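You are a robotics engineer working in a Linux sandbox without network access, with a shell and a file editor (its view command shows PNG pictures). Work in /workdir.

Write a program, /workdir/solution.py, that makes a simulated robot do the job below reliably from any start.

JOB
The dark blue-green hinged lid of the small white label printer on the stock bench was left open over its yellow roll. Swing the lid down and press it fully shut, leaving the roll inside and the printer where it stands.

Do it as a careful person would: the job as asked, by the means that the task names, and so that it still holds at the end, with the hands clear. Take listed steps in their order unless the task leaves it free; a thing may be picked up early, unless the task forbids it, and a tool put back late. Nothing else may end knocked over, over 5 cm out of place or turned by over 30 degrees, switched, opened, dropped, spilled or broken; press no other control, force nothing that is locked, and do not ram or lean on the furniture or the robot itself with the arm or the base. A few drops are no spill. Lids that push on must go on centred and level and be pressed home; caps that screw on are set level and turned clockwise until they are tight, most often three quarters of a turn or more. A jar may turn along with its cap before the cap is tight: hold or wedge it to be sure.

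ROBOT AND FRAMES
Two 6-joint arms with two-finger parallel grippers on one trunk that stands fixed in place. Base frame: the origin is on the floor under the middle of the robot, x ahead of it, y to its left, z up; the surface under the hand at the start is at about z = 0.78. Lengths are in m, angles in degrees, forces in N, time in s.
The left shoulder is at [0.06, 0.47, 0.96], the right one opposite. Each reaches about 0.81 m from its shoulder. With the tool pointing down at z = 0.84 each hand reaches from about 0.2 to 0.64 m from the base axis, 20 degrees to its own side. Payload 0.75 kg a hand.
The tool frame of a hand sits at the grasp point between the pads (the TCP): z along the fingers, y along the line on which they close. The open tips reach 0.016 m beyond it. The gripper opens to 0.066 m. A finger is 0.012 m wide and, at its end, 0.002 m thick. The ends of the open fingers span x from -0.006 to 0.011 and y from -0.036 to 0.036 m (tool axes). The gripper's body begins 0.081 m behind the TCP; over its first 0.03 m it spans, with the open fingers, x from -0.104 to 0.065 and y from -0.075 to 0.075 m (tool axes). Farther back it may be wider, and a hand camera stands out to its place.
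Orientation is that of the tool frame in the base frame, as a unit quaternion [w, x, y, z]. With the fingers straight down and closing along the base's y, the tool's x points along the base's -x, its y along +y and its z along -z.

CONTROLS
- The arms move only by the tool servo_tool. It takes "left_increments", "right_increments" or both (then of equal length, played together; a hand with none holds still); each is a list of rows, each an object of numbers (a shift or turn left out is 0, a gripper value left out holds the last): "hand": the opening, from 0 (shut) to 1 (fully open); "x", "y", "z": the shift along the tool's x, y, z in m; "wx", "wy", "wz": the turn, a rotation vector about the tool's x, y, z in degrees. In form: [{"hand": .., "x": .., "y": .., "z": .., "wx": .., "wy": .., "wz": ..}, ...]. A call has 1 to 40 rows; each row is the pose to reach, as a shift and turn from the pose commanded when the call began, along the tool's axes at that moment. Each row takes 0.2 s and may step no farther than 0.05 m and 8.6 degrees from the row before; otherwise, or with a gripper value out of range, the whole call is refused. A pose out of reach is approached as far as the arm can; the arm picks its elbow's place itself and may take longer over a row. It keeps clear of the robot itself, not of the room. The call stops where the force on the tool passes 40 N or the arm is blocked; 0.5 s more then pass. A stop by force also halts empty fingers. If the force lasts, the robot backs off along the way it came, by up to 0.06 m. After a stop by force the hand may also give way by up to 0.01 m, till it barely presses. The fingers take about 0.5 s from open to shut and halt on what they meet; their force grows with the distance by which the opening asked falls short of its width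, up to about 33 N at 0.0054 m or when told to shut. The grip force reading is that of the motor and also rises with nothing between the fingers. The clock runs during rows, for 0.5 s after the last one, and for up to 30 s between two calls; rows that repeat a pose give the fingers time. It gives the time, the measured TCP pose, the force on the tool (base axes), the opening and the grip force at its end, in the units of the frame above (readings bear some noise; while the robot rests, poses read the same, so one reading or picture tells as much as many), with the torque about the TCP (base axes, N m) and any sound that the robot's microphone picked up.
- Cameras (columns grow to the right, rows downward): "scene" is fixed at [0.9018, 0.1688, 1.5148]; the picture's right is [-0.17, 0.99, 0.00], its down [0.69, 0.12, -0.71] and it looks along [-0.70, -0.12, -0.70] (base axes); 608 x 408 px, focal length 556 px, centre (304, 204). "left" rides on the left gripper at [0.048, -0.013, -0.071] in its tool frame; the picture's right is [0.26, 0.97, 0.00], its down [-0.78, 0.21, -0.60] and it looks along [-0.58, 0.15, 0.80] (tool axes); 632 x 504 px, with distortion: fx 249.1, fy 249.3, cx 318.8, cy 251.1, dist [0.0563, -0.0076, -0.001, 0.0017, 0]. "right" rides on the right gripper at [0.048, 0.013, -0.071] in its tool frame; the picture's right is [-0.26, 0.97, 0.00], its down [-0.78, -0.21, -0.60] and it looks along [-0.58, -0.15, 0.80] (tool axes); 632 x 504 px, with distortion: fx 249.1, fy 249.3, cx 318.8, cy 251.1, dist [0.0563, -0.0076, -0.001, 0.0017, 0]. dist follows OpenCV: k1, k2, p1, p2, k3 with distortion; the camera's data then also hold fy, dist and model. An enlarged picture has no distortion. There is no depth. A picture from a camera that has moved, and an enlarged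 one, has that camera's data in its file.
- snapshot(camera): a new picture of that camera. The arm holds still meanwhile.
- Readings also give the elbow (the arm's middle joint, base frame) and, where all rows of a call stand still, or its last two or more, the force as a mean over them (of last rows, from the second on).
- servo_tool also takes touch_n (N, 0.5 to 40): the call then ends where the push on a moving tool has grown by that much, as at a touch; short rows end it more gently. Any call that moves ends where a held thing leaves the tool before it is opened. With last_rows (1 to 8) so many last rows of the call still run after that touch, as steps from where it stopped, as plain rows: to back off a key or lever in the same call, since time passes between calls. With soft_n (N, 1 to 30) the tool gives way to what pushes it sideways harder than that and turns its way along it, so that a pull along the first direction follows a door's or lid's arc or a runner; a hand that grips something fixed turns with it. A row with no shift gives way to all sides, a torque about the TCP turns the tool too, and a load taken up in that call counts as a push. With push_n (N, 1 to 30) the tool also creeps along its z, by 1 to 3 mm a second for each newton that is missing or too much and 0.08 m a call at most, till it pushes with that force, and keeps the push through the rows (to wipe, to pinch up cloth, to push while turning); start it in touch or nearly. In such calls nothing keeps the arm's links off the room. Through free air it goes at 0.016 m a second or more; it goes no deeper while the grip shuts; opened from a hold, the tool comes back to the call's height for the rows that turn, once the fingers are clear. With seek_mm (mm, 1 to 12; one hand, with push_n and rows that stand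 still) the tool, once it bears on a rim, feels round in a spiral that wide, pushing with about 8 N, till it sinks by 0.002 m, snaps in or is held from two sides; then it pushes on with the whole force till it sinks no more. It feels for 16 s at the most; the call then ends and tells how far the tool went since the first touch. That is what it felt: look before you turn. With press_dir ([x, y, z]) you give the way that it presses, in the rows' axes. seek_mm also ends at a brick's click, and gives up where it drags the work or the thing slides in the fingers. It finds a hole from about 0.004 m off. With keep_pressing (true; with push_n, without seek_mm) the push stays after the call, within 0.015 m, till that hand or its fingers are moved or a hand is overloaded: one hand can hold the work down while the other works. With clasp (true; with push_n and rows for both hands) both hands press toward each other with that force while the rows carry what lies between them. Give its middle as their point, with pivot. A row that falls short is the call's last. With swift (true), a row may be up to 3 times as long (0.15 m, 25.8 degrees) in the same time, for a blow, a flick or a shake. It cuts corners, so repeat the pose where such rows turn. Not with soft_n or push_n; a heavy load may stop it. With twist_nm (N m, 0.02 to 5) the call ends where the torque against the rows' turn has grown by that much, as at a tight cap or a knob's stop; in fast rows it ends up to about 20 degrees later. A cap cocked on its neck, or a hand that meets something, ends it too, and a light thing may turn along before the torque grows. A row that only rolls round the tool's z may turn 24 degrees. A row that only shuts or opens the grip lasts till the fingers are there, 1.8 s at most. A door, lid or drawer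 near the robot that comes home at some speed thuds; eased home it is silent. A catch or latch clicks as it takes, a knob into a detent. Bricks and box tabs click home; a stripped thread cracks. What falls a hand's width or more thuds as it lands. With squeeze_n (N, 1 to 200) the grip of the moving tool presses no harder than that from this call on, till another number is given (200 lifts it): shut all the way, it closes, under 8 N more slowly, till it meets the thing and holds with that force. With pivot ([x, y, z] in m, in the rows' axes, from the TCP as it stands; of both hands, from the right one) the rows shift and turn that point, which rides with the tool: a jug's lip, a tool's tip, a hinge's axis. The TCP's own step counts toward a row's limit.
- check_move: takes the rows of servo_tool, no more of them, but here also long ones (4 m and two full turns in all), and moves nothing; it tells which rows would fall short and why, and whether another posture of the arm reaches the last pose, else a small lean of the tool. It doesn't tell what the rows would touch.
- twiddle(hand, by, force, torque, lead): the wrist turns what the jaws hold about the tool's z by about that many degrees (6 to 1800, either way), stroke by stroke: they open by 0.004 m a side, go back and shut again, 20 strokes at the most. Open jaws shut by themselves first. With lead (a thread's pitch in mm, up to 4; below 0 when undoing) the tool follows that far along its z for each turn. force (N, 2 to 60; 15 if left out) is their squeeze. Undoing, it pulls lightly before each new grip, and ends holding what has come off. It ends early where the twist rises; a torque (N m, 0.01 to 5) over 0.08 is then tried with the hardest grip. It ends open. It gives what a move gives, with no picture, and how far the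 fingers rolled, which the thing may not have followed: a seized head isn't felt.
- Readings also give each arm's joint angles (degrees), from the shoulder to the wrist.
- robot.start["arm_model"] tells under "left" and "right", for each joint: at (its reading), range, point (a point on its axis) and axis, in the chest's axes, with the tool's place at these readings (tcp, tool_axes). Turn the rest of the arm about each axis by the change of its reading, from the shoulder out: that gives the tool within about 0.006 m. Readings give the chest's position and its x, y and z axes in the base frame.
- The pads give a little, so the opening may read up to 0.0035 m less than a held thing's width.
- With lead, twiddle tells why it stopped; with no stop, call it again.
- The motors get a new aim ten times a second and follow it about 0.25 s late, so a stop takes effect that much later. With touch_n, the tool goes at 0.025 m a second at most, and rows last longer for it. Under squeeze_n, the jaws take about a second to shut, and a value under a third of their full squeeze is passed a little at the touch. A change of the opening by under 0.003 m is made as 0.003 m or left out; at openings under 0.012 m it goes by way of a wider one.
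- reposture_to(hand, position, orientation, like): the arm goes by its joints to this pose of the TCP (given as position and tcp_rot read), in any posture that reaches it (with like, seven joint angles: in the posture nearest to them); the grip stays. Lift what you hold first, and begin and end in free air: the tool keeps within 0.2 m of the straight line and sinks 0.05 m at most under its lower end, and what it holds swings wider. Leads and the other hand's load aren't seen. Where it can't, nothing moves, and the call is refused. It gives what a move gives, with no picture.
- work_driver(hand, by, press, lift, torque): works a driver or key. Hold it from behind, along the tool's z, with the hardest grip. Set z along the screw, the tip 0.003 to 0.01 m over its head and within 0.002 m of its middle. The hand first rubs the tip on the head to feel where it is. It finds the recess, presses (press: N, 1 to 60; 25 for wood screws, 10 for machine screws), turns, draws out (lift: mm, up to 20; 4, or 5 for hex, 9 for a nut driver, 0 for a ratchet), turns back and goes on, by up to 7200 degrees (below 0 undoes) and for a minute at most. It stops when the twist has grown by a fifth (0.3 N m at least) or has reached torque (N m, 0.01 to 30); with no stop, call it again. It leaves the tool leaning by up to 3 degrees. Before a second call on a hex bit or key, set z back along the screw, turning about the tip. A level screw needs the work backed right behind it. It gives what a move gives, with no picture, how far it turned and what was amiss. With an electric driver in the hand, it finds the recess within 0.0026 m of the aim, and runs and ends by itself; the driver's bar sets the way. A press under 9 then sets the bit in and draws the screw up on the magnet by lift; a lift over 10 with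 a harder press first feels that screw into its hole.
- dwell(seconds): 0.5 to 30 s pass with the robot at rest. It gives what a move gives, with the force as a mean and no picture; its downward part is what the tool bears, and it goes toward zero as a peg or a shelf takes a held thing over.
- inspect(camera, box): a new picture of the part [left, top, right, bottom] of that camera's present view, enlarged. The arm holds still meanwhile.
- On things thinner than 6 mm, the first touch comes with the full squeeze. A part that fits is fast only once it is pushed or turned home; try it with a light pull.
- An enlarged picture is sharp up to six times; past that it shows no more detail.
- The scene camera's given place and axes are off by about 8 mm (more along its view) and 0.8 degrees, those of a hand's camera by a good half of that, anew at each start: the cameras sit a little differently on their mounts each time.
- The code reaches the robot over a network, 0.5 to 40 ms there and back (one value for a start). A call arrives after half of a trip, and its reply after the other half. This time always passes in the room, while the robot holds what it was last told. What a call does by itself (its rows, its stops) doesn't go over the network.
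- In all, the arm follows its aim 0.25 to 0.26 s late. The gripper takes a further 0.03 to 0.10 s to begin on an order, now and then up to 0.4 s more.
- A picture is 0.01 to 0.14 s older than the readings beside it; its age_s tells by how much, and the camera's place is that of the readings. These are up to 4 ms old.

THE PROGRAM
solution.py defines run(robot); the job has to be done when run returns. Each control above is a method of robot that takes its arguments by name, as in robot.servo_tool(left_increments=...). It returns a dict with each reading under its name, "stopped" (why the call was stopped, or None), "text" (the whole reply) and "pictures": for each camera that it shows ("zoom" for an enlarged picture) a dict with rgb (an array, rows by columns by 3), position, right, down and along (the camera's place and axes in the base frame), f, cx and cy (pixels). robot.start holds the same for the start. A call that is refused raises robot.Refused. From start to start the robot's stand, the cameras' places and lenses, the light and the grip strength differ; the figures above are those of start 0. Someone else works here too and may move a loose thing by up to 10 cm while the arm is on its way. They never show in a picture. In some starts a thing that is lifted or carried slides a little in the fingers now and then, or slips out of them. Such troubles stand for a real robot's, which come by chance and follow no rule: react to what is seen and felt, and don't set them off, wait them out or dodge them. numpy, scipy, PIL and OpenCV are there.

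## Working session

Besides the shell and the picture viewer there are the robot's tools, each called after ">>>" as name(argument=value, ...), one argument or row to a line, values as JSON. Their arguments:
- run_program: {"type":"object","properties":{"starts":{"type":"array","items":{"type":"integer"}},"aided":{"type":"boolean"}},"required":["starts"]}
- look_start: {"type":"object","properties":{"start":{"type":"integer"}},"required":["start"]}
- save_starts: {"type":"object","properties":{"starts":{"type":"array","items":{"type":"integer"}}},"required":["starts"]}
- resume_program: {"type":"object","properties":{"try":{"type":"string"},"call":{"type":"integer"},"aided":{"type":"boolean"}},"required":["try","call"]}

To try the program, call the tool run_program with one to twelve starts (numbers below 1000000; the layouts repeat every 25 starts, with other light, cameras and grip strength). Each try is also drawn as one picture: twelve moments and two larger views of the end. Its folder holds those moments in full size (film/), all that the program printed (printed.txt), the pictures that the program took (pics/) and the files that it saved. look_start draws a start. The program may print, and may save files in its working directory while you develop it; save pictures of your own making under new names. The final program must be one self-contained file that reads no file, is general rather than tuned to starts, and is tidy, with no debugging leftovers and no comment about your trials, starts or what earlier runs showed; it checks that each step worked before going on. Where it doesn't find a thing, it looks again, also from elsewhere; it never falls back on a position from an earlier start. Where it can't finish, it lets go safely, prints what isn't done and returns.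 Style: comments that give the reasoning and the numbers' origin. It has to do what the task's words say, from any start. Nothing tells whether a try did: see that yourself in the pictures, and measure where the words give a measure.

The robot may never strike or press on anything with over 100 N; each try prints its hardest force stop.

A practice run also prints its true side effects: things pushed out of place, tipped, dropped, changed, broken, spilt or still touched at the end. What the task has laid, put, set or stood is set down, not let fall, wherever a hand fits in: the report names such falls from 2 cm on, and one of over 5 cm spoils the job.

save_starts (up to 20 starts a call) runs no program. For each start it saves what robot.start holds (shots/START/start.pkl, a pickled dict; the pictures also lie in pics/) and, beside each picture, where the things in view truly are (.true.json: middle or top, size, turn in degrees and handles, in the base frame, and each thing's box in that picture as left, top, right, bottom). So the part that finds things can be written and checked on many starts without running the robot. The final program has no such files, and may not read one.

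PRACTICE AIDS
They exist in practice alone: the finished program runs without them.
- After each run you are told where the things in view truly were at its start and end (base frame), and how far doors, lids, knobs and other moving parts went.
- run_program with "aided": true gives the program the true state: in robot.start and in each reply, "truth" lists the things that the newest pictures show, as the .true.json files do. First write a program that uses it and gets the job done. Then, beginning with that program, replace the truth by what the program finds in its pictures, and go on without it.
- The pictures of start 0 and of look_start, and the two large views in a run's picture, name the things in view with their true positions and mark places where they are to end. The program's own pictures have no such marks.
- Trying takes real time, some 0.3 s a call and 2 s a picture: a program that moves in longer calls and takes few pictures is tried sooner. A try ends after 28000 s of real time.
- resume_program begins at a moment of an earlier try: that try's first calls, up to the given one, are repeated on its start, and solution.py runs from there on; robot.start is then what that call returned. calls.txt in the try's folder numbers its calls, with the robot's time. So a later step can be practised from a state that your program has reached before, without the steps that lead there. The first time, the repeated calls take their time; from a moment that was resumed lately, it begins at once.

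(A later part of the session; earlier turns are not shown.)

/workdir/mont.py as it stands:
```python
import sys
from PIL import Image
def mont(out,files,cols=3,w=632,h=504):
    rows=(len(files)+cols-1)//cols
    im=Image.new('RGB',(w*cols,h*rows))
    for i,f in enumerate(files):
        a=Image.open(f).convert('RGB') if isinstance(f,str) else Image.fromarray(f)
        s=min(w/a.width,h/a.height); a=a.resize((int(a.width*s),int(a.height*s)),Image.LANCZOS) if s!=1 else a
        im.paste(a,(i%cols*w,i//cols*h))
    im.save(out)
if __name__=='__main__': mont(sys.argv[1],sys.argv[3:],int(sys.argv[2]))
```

View /workdir/pics/a.png

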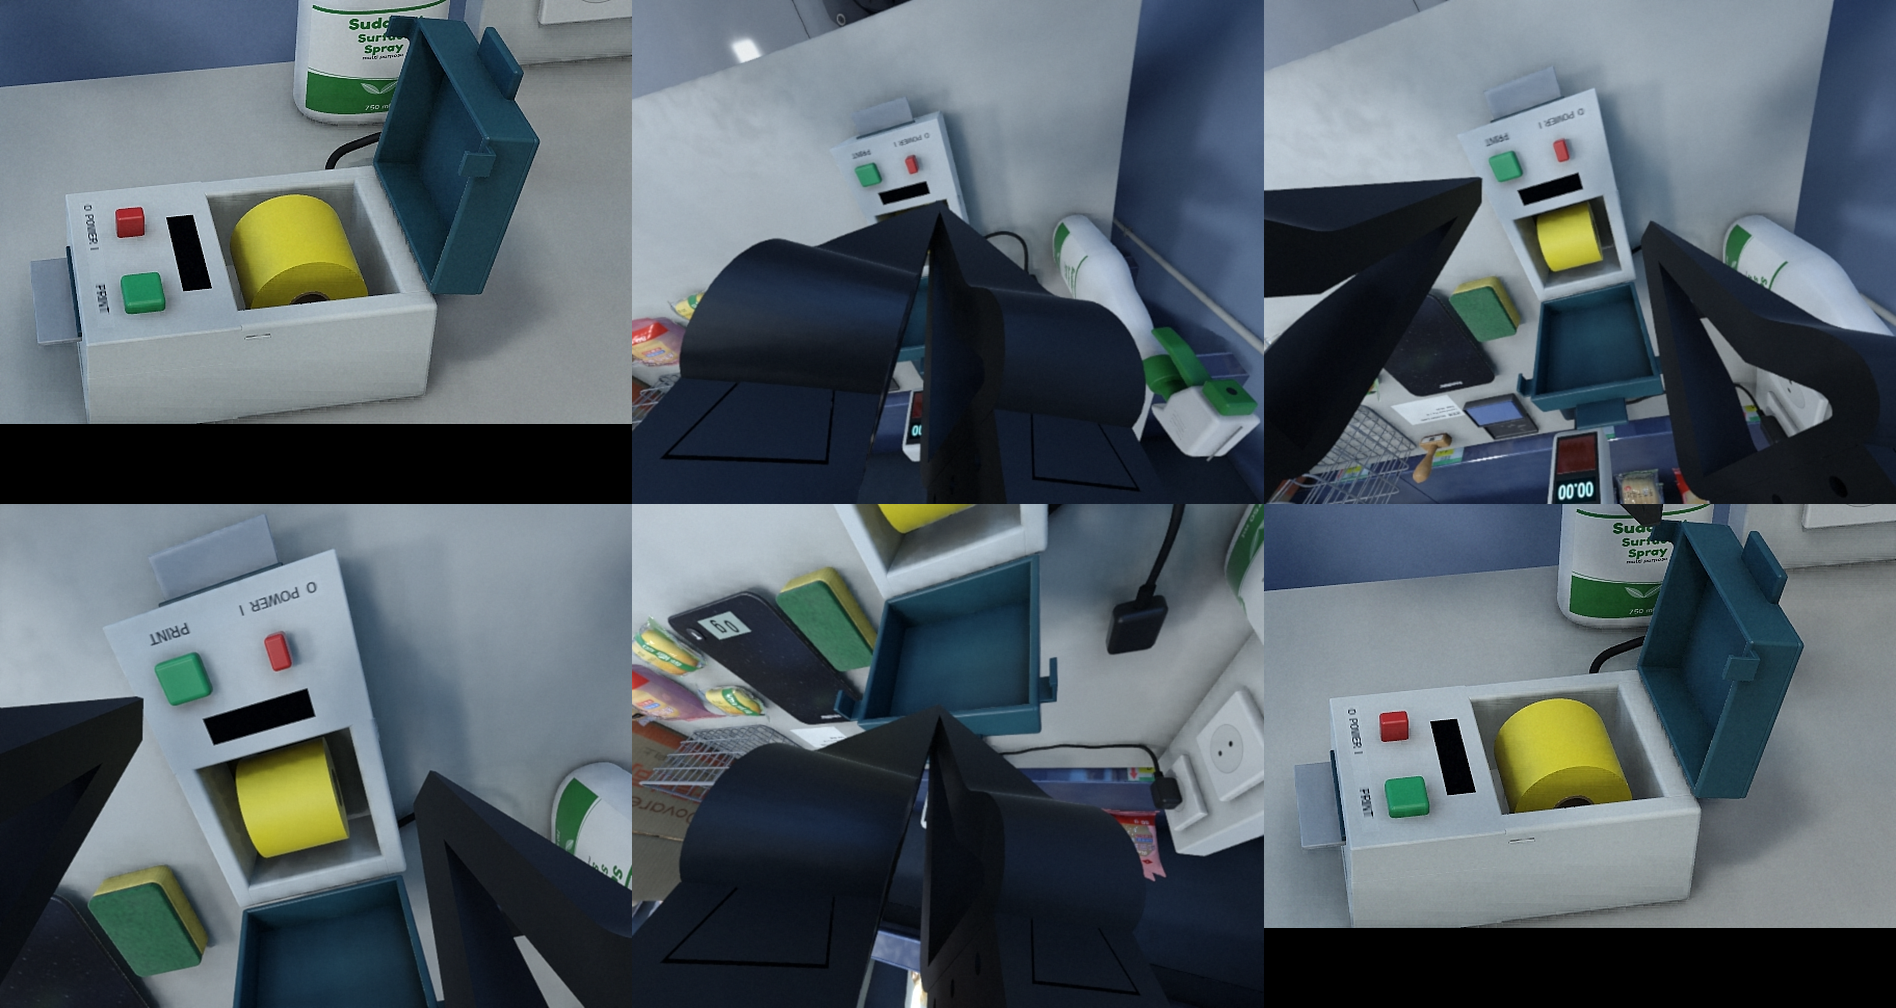

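```bash
cd /workdir; cat > grid.py <<'E'
import sys,cv2,numpy as np
def grid(f,out,box=None,s=3,step=20):
    a=cv2.imread(f)
    if box is None: box=(0,0,a.shape[1],a.shape[0])
    x0,y0,x1,y1=box
    b=cv2.resize(a[y0:y1,x0:x1],None,fx=s,fy=s,interpolation=cv2.INTER_CUBIC)
    b=(255*(b/255.)**0.75).astype(np.uint8)
    for x in range((x0+step-1)//step*step,x1,step):
        for y in range((y0+step-1)//step*step,y1,step):
            cv2.drawMarker(b,(int((x-x0+.5)*s),int((y-y0+.5)*s)),(255,0,255),cv2.MARKER_CROSS,5,1)
        cv2.putText(b,str(x),(int((x-x0)*s)-10,12),0,0.4,(0,255,255),1)
    for y in range((y0+step-1)//step*step,y1,step): cv2.putText(b,str(y),(0,int((y-y0)*s)+4),0,0.4,(0,255,255),1)
    cv2.imwrite(out,b)
E
python3 -c "
from grid import *
grid('runs/003_start15/pics/001_zoom.png','pics/a.png',(20,0,540,408),3)
grid('runs/003_start15/pics/005_left.png','pics/b.png',(180,55,420,435),3)
"
```

```text
(no output)
```

View /workdir/pics/a.png

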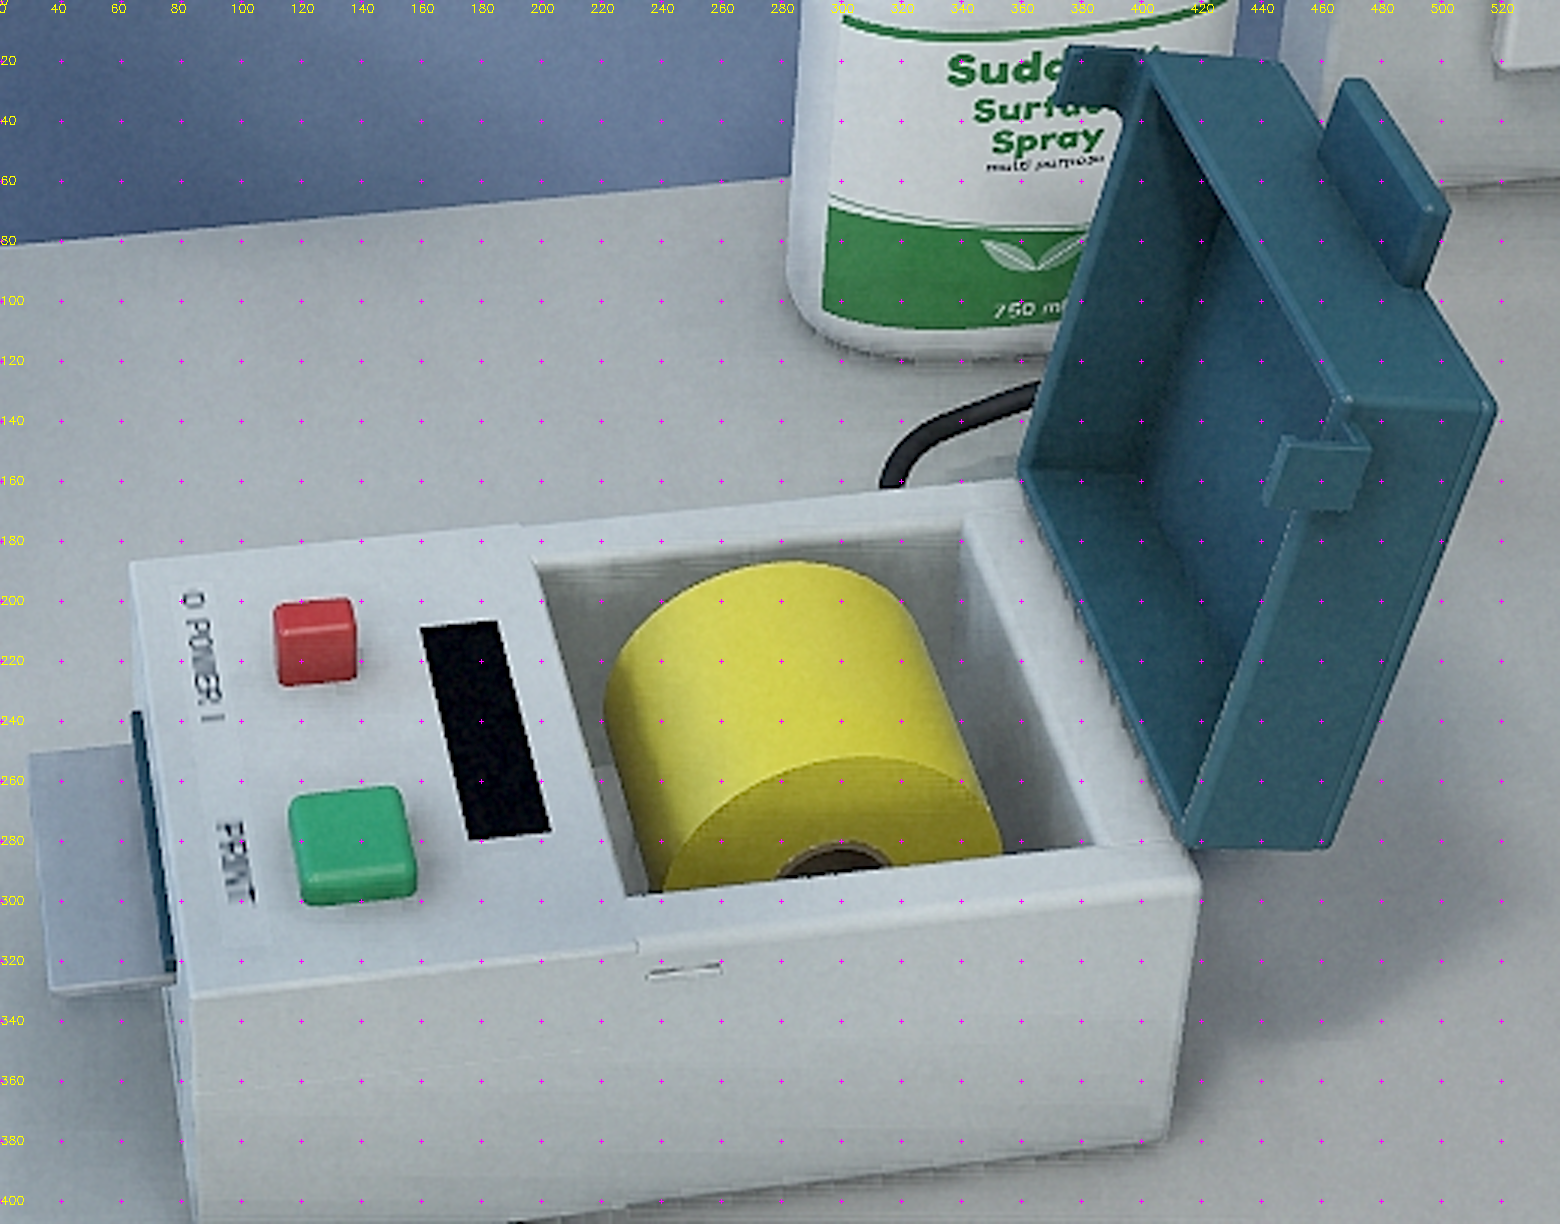

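View /workdir/pics/b.png

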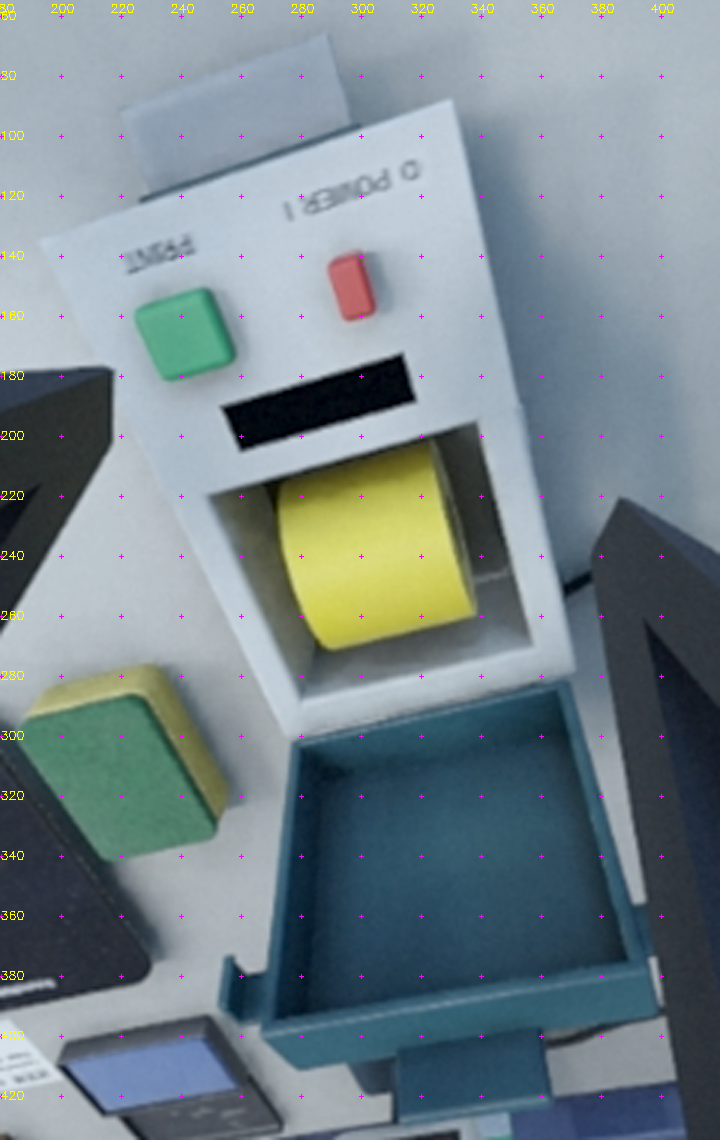

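```bash
cd /workdir; cat > bundle.py <<'E'
import json,numpy as np,cv2
from scipy.optimize import least_squares
from scipy.spatial.transform import Rotation as Rot
A=dict(dFL=(131,562),dFR=(192,997),dRR=(1200,880),bRR=(1165,1138),sFL=(420,627),sRL=(497,620),sRR=(552,831),sFR=(469,841),yFL=(535,565),yRL=(963,513),yRR=(1095,846),yFR=(625,896),
 hL=(1017,466),hR=(1185,848),hbR=(1331,848),tR=(1345,400),tbR=(1497,403),tL=(1148,53),tbL=(1283,62),aL=(1345,79),abL=(1367,80),aR=(1425,208),abR=(1451,207),key=(350,828),sw=(314,612))
B=dict(dFL=(452,98),dFR=(40,238),dRL=(575,668),dRR=(288,738),sFL=(403,352),sRL=(417,400),sRR=(239,453),sFR=(220,406),yFL=(478,420),yRL=(533,645),yRR=(301,698),yFR=(208,495),
 hL=(568,680),hR=(292,742),tR=(262,1035),tL=(648,972),tbL=(658,1015),tbR=(298,1070),key=(183,332),sw=(352,283),abL=(552,1103),abR=(393,1122))
A={k:np.array(v)/3+[20,0]-.5 for k,v in A.items()};B={k:np.array(v)/3+[180,55]-.5 for k,v in B.items()}
cams=[json.load(open('runs/003_start15/pics/'+n+'.json')) for n in('001_zoom','005_left')]
P0=dict(xf=-.19,xr=.002,w=.06,sx0=-.133,sx1=-.118,sw=.03,yx0=-.1,yx1=-.01,yw=.045,L=.11,H=.028,lw=.058,u0=0,n0=0,tu=.125,tn0=.022,tn1=.027,tw=.022,kz=.005,sz=.01)
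th=np.radians(100.1)
def model(p):
    z=-.002
    lid=lambda u,y,n:(-u*np.cos(th)+n*np.sin(th),y,u*np.sin(th)+n*np.cos(th))
    M=dict(key=(-.153,-.03,p['kz']),sw=(-.153,.022,p['sz']),bRR=(p['xr'],-p['w'],-.072))
    for S,s in(('L',1),('R',-1)):
        M.update({'dF'+S:(p['xf'],s*p['w'],z),'dR'+S:(p['xr'],s*p['w'],z),'sF'+S:(p['sx0'],s*p['sw'],z),'sR'+S:(p['sx1'],s*p['sw'],z),'yF'+S:(p['yx0'],s*p['yw'],z),'yR'+S:(p['yx1'],s*p['yw'],z),
        'h'+S:lid(p['u0'],s*p['lw'],p['n0']),'hb'+S:lid(p['u0'],s*p['lw'],p['H']),'t'+S:lid(p['L'],s*p['lw'],p['n0']),'tb'+S:lid(p['L'],s*p['lw'],p['H']),'a'+S:lid(p['tu'],s*p['tw'],p['tn0']),'ab'+S:lid(p['tu'],s*p['tw'],p['tn1'])})
    return M
def res(x):
    p=dict(zip(P0,x)); M=model(p); out=[]
    for i,(c,O) in enumerate(zip(cams,(A,B))):
        e=x[len(P0)+6*i:len(P0)+6*i+6]
        R=Rot.from_rotvec(e[:3]).as_matrix()@np.array([c['right'],c['down'],c['along']]).T
        X=(np.array([M[k] for k in O])+[.542,.05,.852]-c['position']-e[3:])@R
        u=cv2.projectPoints(X,np.zeros(3),np.zeros(3),np.array([[c['f'],0,c['cx']],[0,c.get('fy',c['f']),c['cy']],[0,0,1.]]),np.array(c.get('dist',[0]*5),float))[0][:,0]
        out+=list((u-np.array(list(O.values()))).ravel())+list(e[:3]/(.014,.06)[i])+list(e[3:]/.008)
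    out+=[p['u0']/.001,p['n0']/.001]
    return np.array(out)
r=least_squares(res,list(P0.values())+[0]*12,loss='soft_l1')
print({k:round(float(v),4) for k,v in zip(P0,r.x)}); e=r.x[len(P0):].reshape(2,6); print(np.degrees(e[:,:3]).round(2),e[:,3:].round(4)); print(np.std(r.fun))
E
python3 bundle.py
```

```text
{'xf': -0.1861, 'xr': 0.0031, 'w': 0.0592, 'sx0': -0.1301, 'sx1': -0.1144, 'sw': 0.0298, 'yx0': -0.1036, 'yx1': -0.0132, 'yw': 0.0468, 'L': 0.1081, 'H': 0.0298, 'lw': 0.0551, 'u0': 0.0029, 'n0': 0.0007, 'tu': 0.1261, 'tn0': 0.0242, 'tn1': 0.0289, 'tw': 0.021, 'kz': 0.0052, 'sz': 0.0125}
[[-1.    0.63 -0.8 ]
 [-0.99  2.22 -0.21]] [[ 0.0092  0.0095 -0.0033]
 [ 0.0054  0.0134  0.0068]]
0.7743939758248404
```

```bash
cd /workdir; cat > solution.py <<'E'
import numpy as np, pickle
from scipy.spatial.transform import Rotation as Rot
np.set_printoptions(precision=4,suppress=True,linewidth=160)
def orient(az,lean,roll=0):
    return Rot.from_euler('z',az,degrees=True)*Rot.from_euler('y',180-lean,degrees=True)*Rot.from_euler('z',roll,degrees=True)
class Arm:
    def __init__(s,robot,h):
        s.robot,s.h,s.r=robot,h,robot.start; s.p,s.R=s.pose(); s.sh=np.array([.06,.47 if h=='left' else -.47,.96]); s.o=np.zeros(3)
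    def pose(s):
        q=s.r[s.h+'_tcp_rot']; return np.array(s.r[s.h+'_position']),Rot.from_quat([q[1],q[2],q[3],q[0]])
    def tip(s):
        p,R=s.pose(); return p+R.apply([0,0,.016])
    def aim(s,tip,reach=.565):
        d=tip-s.sh; az=np.degrees(np.arctan2(d[1],d[0]))
        for lean in range(0,46):
            R=orient(az,lean)
            if np.linalg.norm(d-R.apply([0,0,.216]))<reach: break
        return R
    def go(s,way,hand=None,step=.025,tag='',**kw):
        rows=[]; p,R=s.p,s.R
        for tip,R1 in way:
            p1=tip-R1.apply([0,0,.016]); w=(R.inv()*R1).as_rotvec()
            n=int(max(np.linalg.norm(p1-p)/step,np.degrees(np.linalg.norm(w))/6))+1
            for i in range(1,n+1):
                t=i/n; d=s.R.inv().apply(p+(p1-p)*t-s.p); ww=(s.R.inv()*R*Rot.from_rotvec(w*t)).as_rotvec(degrees=True)
                row=dict(zip(('x','y','z','wx','wy','wz'),map(float,list(d)+list(ww))))
                if hand is not None: row['hand']=hand
                rows.append(row)
            p,R=p1,R1
        s.r=s.robot.servo_tool(**{s.h+'_increments':rows},**kw); s.p,s.R=p,R
        r=s.r; T={t['name']:t for t in r['truth']}
        extra={k:v for k,v in r.items() if k not in s.robot.start and 'allow' not in k}
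        print(tag,'t',r['time_s'],'cmd',tip-s.o,'tip',s.tip()-s.o,'lean %.0f/%.0f'%(np.degrees(np.arccos(-R.as_matrix()[2,2])),np.degrees(np.arccos(-s.pose()[1].as_matrix()[2,2]))),'F',r[s.h+'_force'],'elb',r[s.h+'_joint angles'][3],r['stopped'],extra)
        if r['stopped']: print(r['text']); s.p,s.R=s.pose()
def proj(c,P):
    d=np.array(P)-c['position']; z=d@c['along']; return np.array([c['cx']+c['f']*(d@c['right'])/z,c['cy']+c['f']*(d@c['down'])/z])
def run(robot):
    r=robot.start
    T={t['name']:t for t in r['truth']}
    pv=np.array(T['printer lid']['pivot'])
    c=r['pictures']['scene']; u=proj(c,pv+[-0.04,0,0.07])
    box=[int(max(0,u[0]-150)),int(max(0,u[1]-110)),int(min(608,u[0]+150)),int(min(408,u[1]+110))]
    def see():
        z=robot.inspect(camera='scene',box=box); T={t['name']:t for t in z['truth']}; print('    lid',T.get('printer lid',{}).get('now'),T.get('label printer',{}).get('centre'))
    a=Arm(robot,'left'); a.o=pv
    def W(x,y,z): p=pv+[x,y,z]; return (p,a.aim(p))
    a.go([W(-.02,0.03,.2),W(.09,0.0,.165)],hand=0,tag='hover'); see()
    a.go([W(.09,0,.095)],step=.015,tag='down'); see(); robot.snapshot(camera='left')
    def arc(th,u=.1,n=.03):
        t=np.radians(th); return W(-u*np.cos(t)+n*np.sin(t),0,u*np.sin(t)+n*np.cos(t))
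    for th in (100,80,60,40,20):
        a.go([arc(th+10),arc(th)],step=.015,tag='arc%d'%th); see()
    robot.snapshot(camera='left')
    p,R=W(-.1,0,.03)
    for z in (.045,.035,.025,.015,.005,-.005):
        a.go([(pv+[-.1,0,z],R)],step=.005,tag='press'); see()
    a.go([(pv+[-.1,0,.09],R)],tag='up'); see(); robot.snapshot(camera='left')
    a.go([W(-.13,0.03,.15)],hand=1,tag='look'); robot.snapshot(camera='left')
E
cp solution.py explore2.py
```

```text
(no output)
```

>>> run_program(
  starts=[15],
  aided=true,
)

```text
start 15: the program ran to its end; ended at 22 s after 33 calls; force stops 0; side effects: none; picture: runs/004_start15/film.png
truly, at the start (base frame, m): printer lid middle [0.572, 0.05, 0.906], turned to 100.1 degrees (shut 0.0, open 105.0); surface spray trigger middle [0.548, 0.26, 1.005], turned to -0.0 degrees (shut 0.0, open 20.0); print key middle [0.389, 0.02, 0.851], slid to -0.0 (shut 0.0, open 0.004); printer power switch middle [0.389, 0.072, 0.856], slid to 0.014 (shut 0.0, open 0.014); surface spray middle [0.585, 0.26, 0.915], turned 0.0 degrees; label printer middle [0.438, 0.05, 0.815], turned -90.0 degrees; label roll middle [0.483, 0.05, 0.826], turned 0.0 degrees; label printer cord middle [0.556, 0.137, 0.796]; label printer plug middle [0.64, 0.18, 0.801], turned -91.0 degrees; sponge middle [0.58, -0.115, 0.796]
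truly, at the end (base frame, m): printer lid middle [0.484, 0.05, 0.872], turned to -0.0 degrees (shut 0.0, open 105.0); printer power switch middle [0.389, 0.072, 0.856], slid to 0.014 (shut 0.0, open 0.014); print key middle [0.389, 0.02, 0.852], slid to -0.0 (shut 0.0, open 0.004); label printer middle [0.438, 0.05, 0.815], turned -90.0 degrees; label printer cord middle [0.556, 0.137, 0.796]; surface spray middle [0.585, 0.26, 0.915], turned 0.0 degrees; label printer plug middle [0.64, 0.18, 0.801], turned -91.0 degrees; sponge middle [0.58, -0.115, 0.796]; top drawer middle [0.511, 0.055, 0.671], slid to 0.0 (shut 0.0, open 0.475)
truly, parts that move: printer lid turns from 0 (shut) to 105 (open) degrees: 100.1 at the start, -0 to 102 on the way, -0 at the end; surface spray trigger turns from 0 (shut) to 20 (open) degrees: -0 at the start, -0 to -0 on the way, -0 at the end; print key slides from 0 (shut) to 4 (open) mm: -0 at the start, -0 to -0 on the way, -0 at the end; printer power switch slides from 0 (shut) to 14 (open) mm: 14 at the start, 14 to 14 on the way, 14 at the end; top drawer slides from 0 (shut) to 475 (open) mm: 0 at the start, 0 to 0 on the way, 0 at the end; kitchen scale tare button slides from 0 (shut) to 2 (open) mm: -0 at the start, -0 to -0 on the way, -0 at the end; second drawer slides from 0 (shut) to 475 (open) mm: 0 at the start, 0 to 0 on the way, 0 at the end
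hover t 3.6 cmd [0.09  0.    0.165] tip [ 0.0881 -0.0009  0.164 ] lean 45/45 F [-24.7, 17.9, -7.8] elb 32.5 None {}
    lid 100.1 [0.438, 0.05, 0.815]
down t 5.2 cmd [0.09  0.    0.095] tip [ 0.0937 -0.0019  0.1008] lean 45/46 F [23.8, -15.7, 10.1] elb 46.7 None {}
    lid 102.0 [0.438, 0.05, 0.815]
arc100 t 6.6 cmd [0.0469 0.     0.0933] tip [ 0.0531 -0.0016  0.107 ] lean 38/40 F [18.1, -11.7, 11.8] elb 52.9 None {}
    lid 83.7 [0.438, 0.05, 0.815]
arc80 t 8.0 cmd [0.0122 0.     0.1037] tip [0.0171 0.0009 0.0904] lean 32/31 F [16.9, -13.2, 3.2] elb 53.3 None {}
    lid 65.1 [0.438, 0.05, 0.815]
arc60 t 9.4 cmd [-0.024   0.      0.1016] tip [-0.0218  0.0025  0.0796] lean 25/23 F [-0.8, 3.4, -6.8] elb 54.2 None {}
    lid 48.8 [0.438, 0.05, 0.815]
arc40 t 10.8 cmd [-0.0573  0.      0.0873] tip [-0.0537  0.0005  0.0699] lean 18/17 F [18.9, -18.7, 1.0] elb 54.5 None {}
    lid 29.5 [0.438, 0.05, 0.815]
arc20 t 12.2 cmd [-0.0837  0.      0.0624] tip [-0.0798 -0.0005  0.0678] lean 11/12 F [2.0, -1.7, 3.8] elb 53.9 None {}
    lid 22.2 [0.438, 0.05, 0.815]
press t 13.8 cmd [-0.1    0.     0.045] tip [-0.0987  0.0014  0.0468] lean 6/6 F [-17.7, 19.1, -2.8] elb 53.2 None {}
    lid 10.0 [0.438, 0.05, 0.815]
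press t 15.0 cmd [-0.1    0.     0.035] tip [-0.0979 -0.0004  0.0407] lean 6/7 F [3.2, -3.3, 5.0] elb 53.9 None {}
    lid 6.4 [0.438, 0.05, 0.815]
press t 16.2 cmd [-0.1    0.     0.025] tip [-0.0978 -0.0006  0.0332] lean 6/7 F [3.2, -4.8, 9.1] elb 55.0 None {}
    lid 2.4 [0.438, 0.05, 0.815]
press t 17.4 cmd [-0.1    0.     0.015] tip [-0.0974 -0.0011  0.0319] lean 6/7 F [5.0, -4.8, 20.2] elb 55.5 None {}
    lid 1.7 [0.438, 0.05, 0.815]
press t 18.6 cmd [-0.1    0.     0.005] tip [-0.0976 -0.002   0.0285] lean 6/8 F [3.1, -2.6, 22.5] elb 56.6 None {'heard': 'click'}
    lid -0.0 [0.438, 0.05, 0.815]
press t 19.8 cmd [-0.1    0.    -0.005] tip [-0.0974 -0.0021  0.0286] lean 6/8 F [2.4, -0.9, 31.8] elb 57.6 None {}
    lid -0.0 [0.438, 0.05, 0.815]
up t 21.2 cmd [-0.1   0.    0.09] tip [-0.1001  0.0003  0.0848] lean 6/6 F [-12.9, 16.4, -5.8] elb 45.4 None {}
    lid -0.0 [0.438, 0.05, 0.815]
look t 22.4 cmd [-0.13  0.03  0.15] tip [-0.1253  0.0266  0.1364] lean 6/5 F [17.6, -17.9, 4.2] elb 51.6 None {}
```

```bash
cd /workdir; ls runs/004_start15/pics/*.png | tr '\n' ' '; python3 mont.py pics/a.png 3 $(ls runs/004_start15/pics/*zoom.png | sed -n '1p;2p;3p;4p;6p;9p;11p;14p') $(ls runs/004_start15/pics/*left.png | sed -n '2,5p')
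```

```text
runs/004_start15/pics/000_left.png runs/004_start15/pics/000_right.png runs/004_start15/pics/000_scene.png runs/004_start15/pics/002_zoom.png runs/004_start15/pics/005_zoom.png runs/004_start15/pics/006_left.png runs/004_start15/pics/008_zoom.png runs/004_start15/pics/010_zoom.png runs/004_start15/pics/012_zoom.png runs/004_start15/pics/015_zoom.png runs/004_start15/pics/017_zoom.png runs/004_start15/pics/018_left.png runs/004_start15/pics/020_zoom.png runs/004_start15/pics/022_zoom.png runs/004_start15/pics/025_zoom.png runs/004_start15/pics/027_zoom.png runs/004_start15/pics/029_zoom.png runs/004_start15/pics/031_zoom.png runs/004_start15/pics/033_zoom.png runs/004_start15/pics/035_left.png runs/004_start15/pics/037_left.png 
```

View /workdir/pics/a.png

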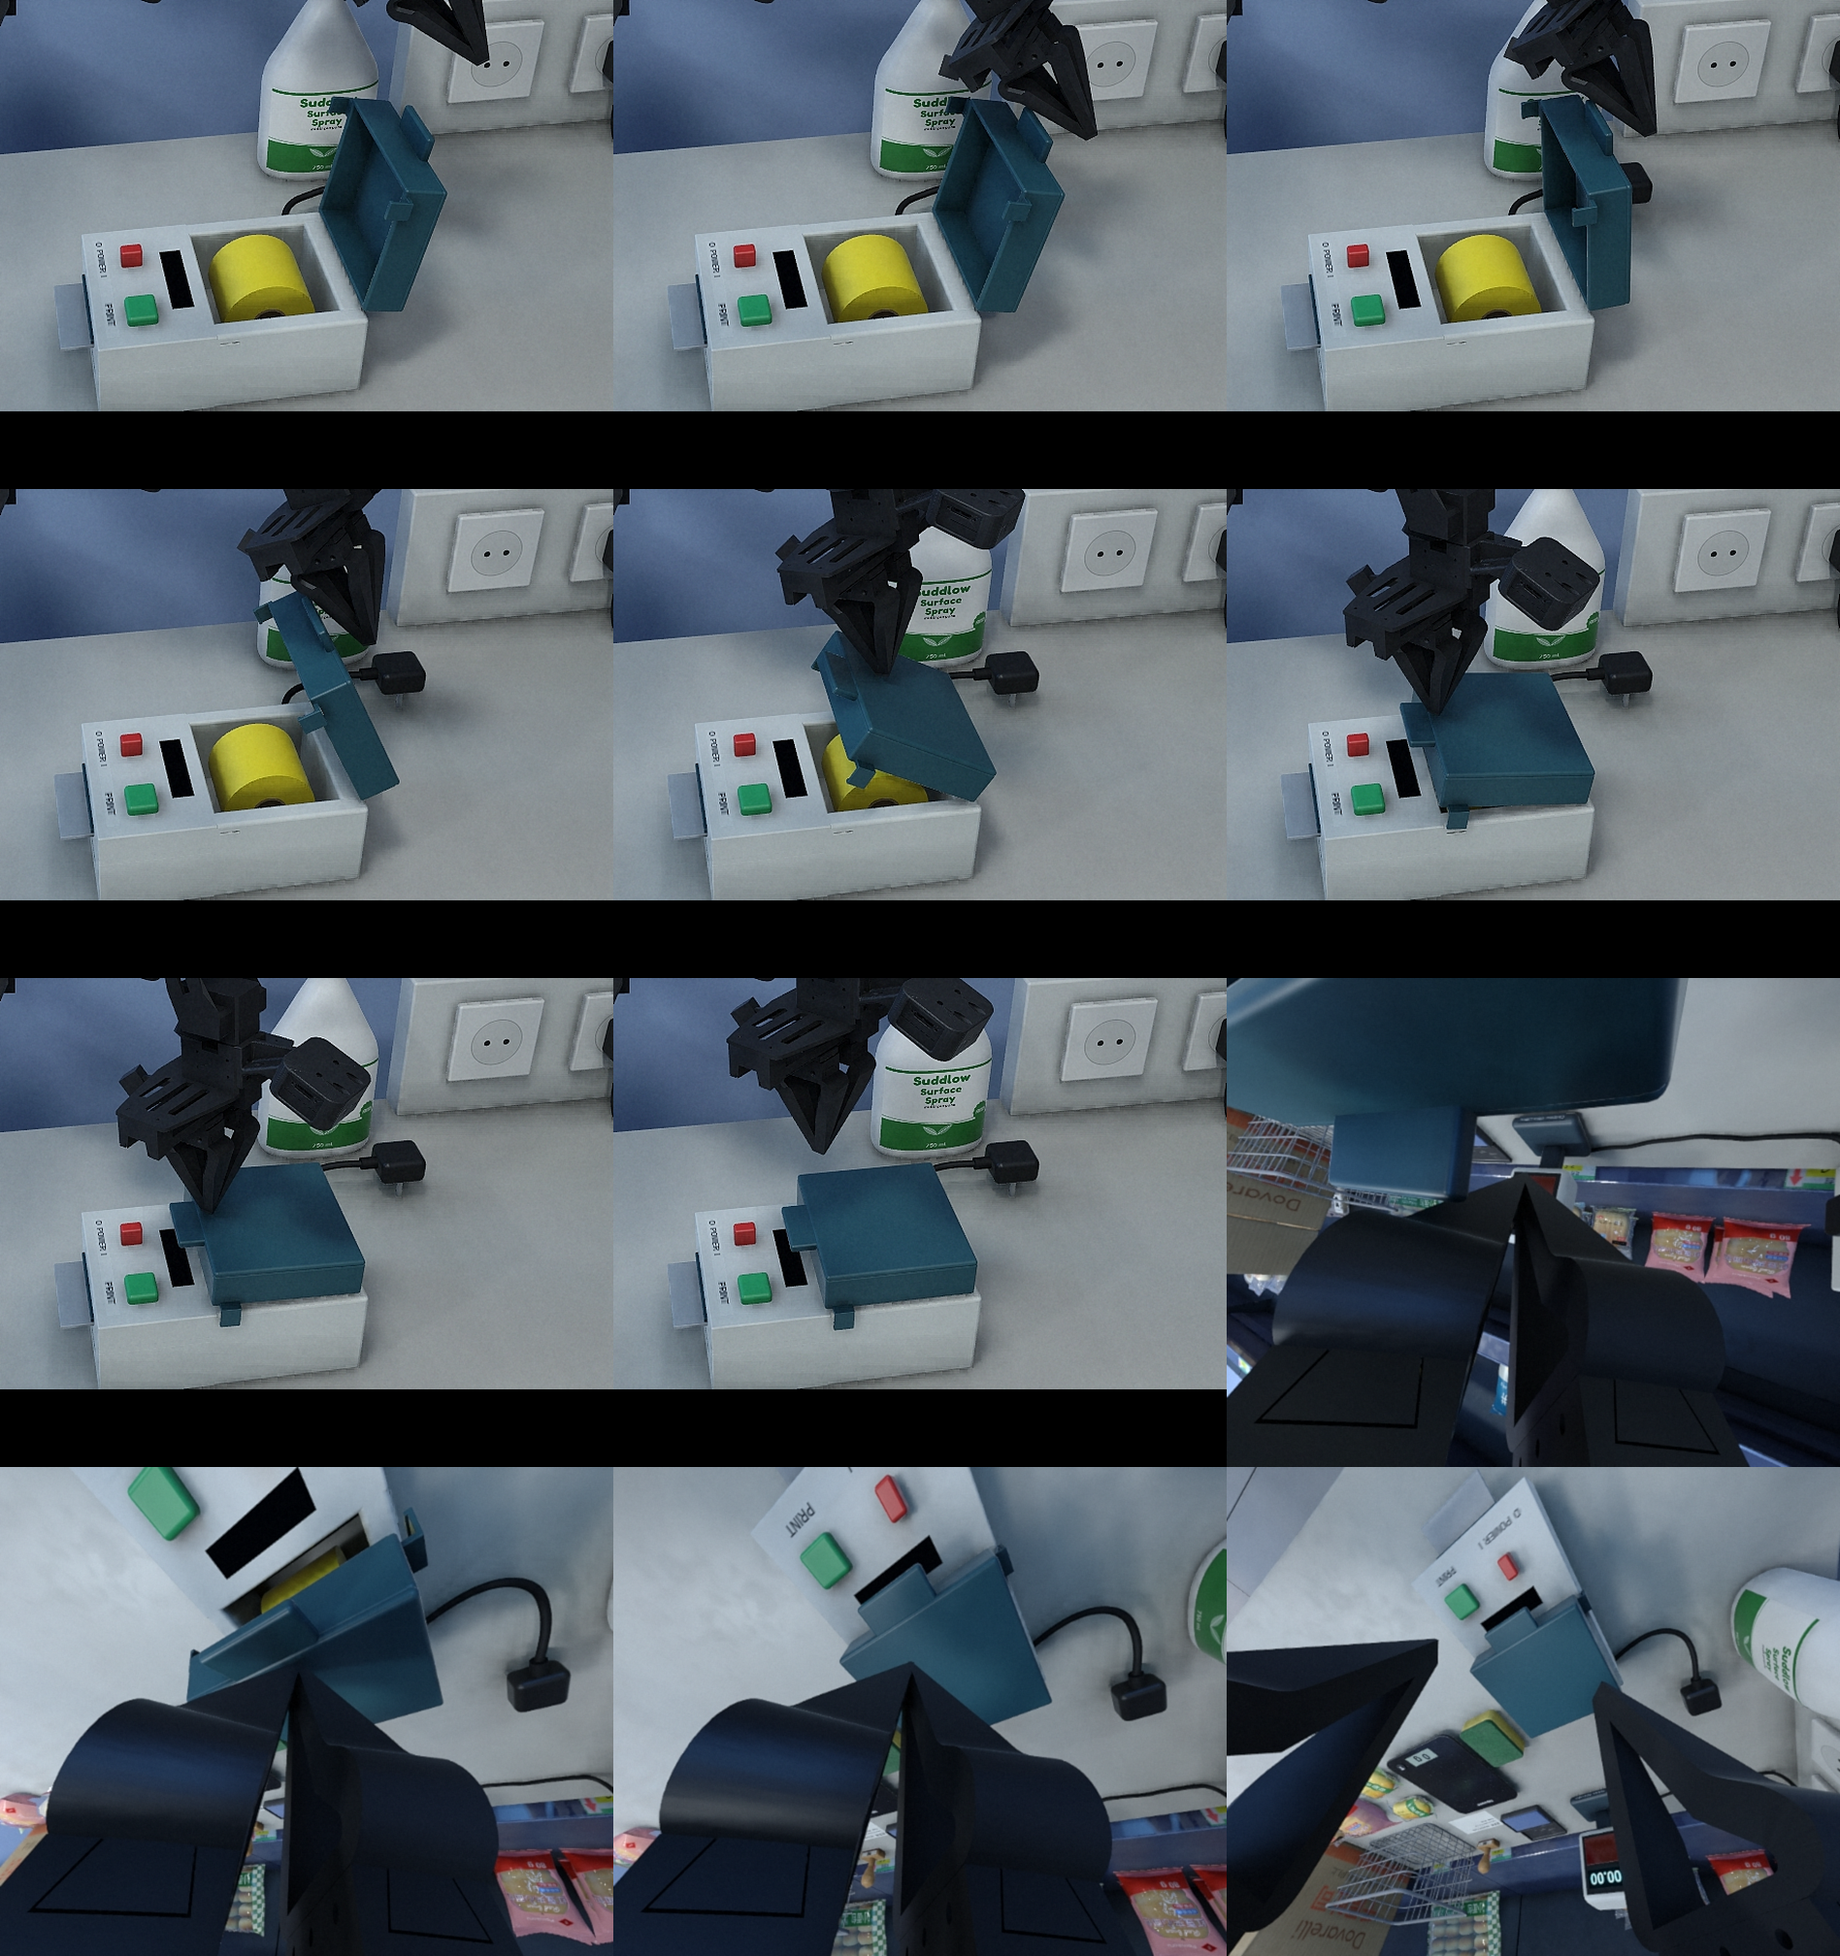

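```bash
cd /workdir; python3 - <<'E'
s=open('explore2.py').read()
s=s[:s.index('def run(robot)')].replace('range(0,46)','range(0,56)')
s+='''def run(robot):
    r=robot.start
    T={t['name']:t for t in r['truth']}
    pv=np.array(T['printer lid']['pivot']); log=[]
    def see(tag,cams=('left',)):
        for c in cams:
            z=robot.snapshot(camera=c); T={t['name']:t for t in z['truth']}; print('    lid',T.get('printer lid',{}).get('now'),T.get('label printer',{}).get('centre'))
            log.append((tag,c,z))
    b=Arm(robot,'right'); b.go([(np.array([.27,-.22,1.09]),orient(0,0))],tag='park')
    a=Arm(robot,'left'); a.o=pv
    def W(x,y,z): p=pv+[x,y,z]; return (p,a.aim(p))
    def look():
        p,R=W(-.14,.025,.145); az=np.degrees(np.arctan2(*(p-a.sh)[1::-1])); return p,R*Rot.from_euler('z',az+15,degrees=True)
    a.go([look()],hand=1,tag='look'); see('look',('left','scene'))
    a.go([W(-.04,0.01,.17),W(.085,0.0,.16)],hand=0,tag='hover')
    a.go([W(.09,0,.12)],step=.015,tag='down'); see('down')
    def arc(th,u=.1,n=.03):
        t=np.radians(th); return W(-u*np.cos(t)+n*np.sin(t),0,u*np.sin(t)+n*np.cos(t))
    a.go([W(.06,0,.097)]+[arc(th) for th in range(90,10,-10)],step=.012,tag='arc')
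    p,R=W(-.1,0,.05)
    a.go([(pv+[-.1,0,.09],R)],tag='up'); see('half')
    a.go([(pv+[-.1,0,.032],R)],step=.01,tag='on')
    for z in np.arange(.026,-.02,-.005):
        a.go([(pv+[-.1,0,z],R)],step=.005,tag='press')
        if z>.025 : 
            a.go([(pv+[-.1,0,.09],R)],tag='up'); see('ajar'); a.go([(pv+[-.1,0,z],R)],step=.01,tag='on')
        if 'heard' in a.r or a.r['stopped']: break
    a.go([(pv+[-.1,0,.09],R)],tag='up'); see('shut')
    a.go([look()],hand=1,tag='look'); see('end',('left','scene'))
    pickle.dump((pv,log),open('log.pkl','wb'))
'''
open('solution.py','w').write(s); open('explore3.py','w').write(s)
E
```

```text
(no output)
```

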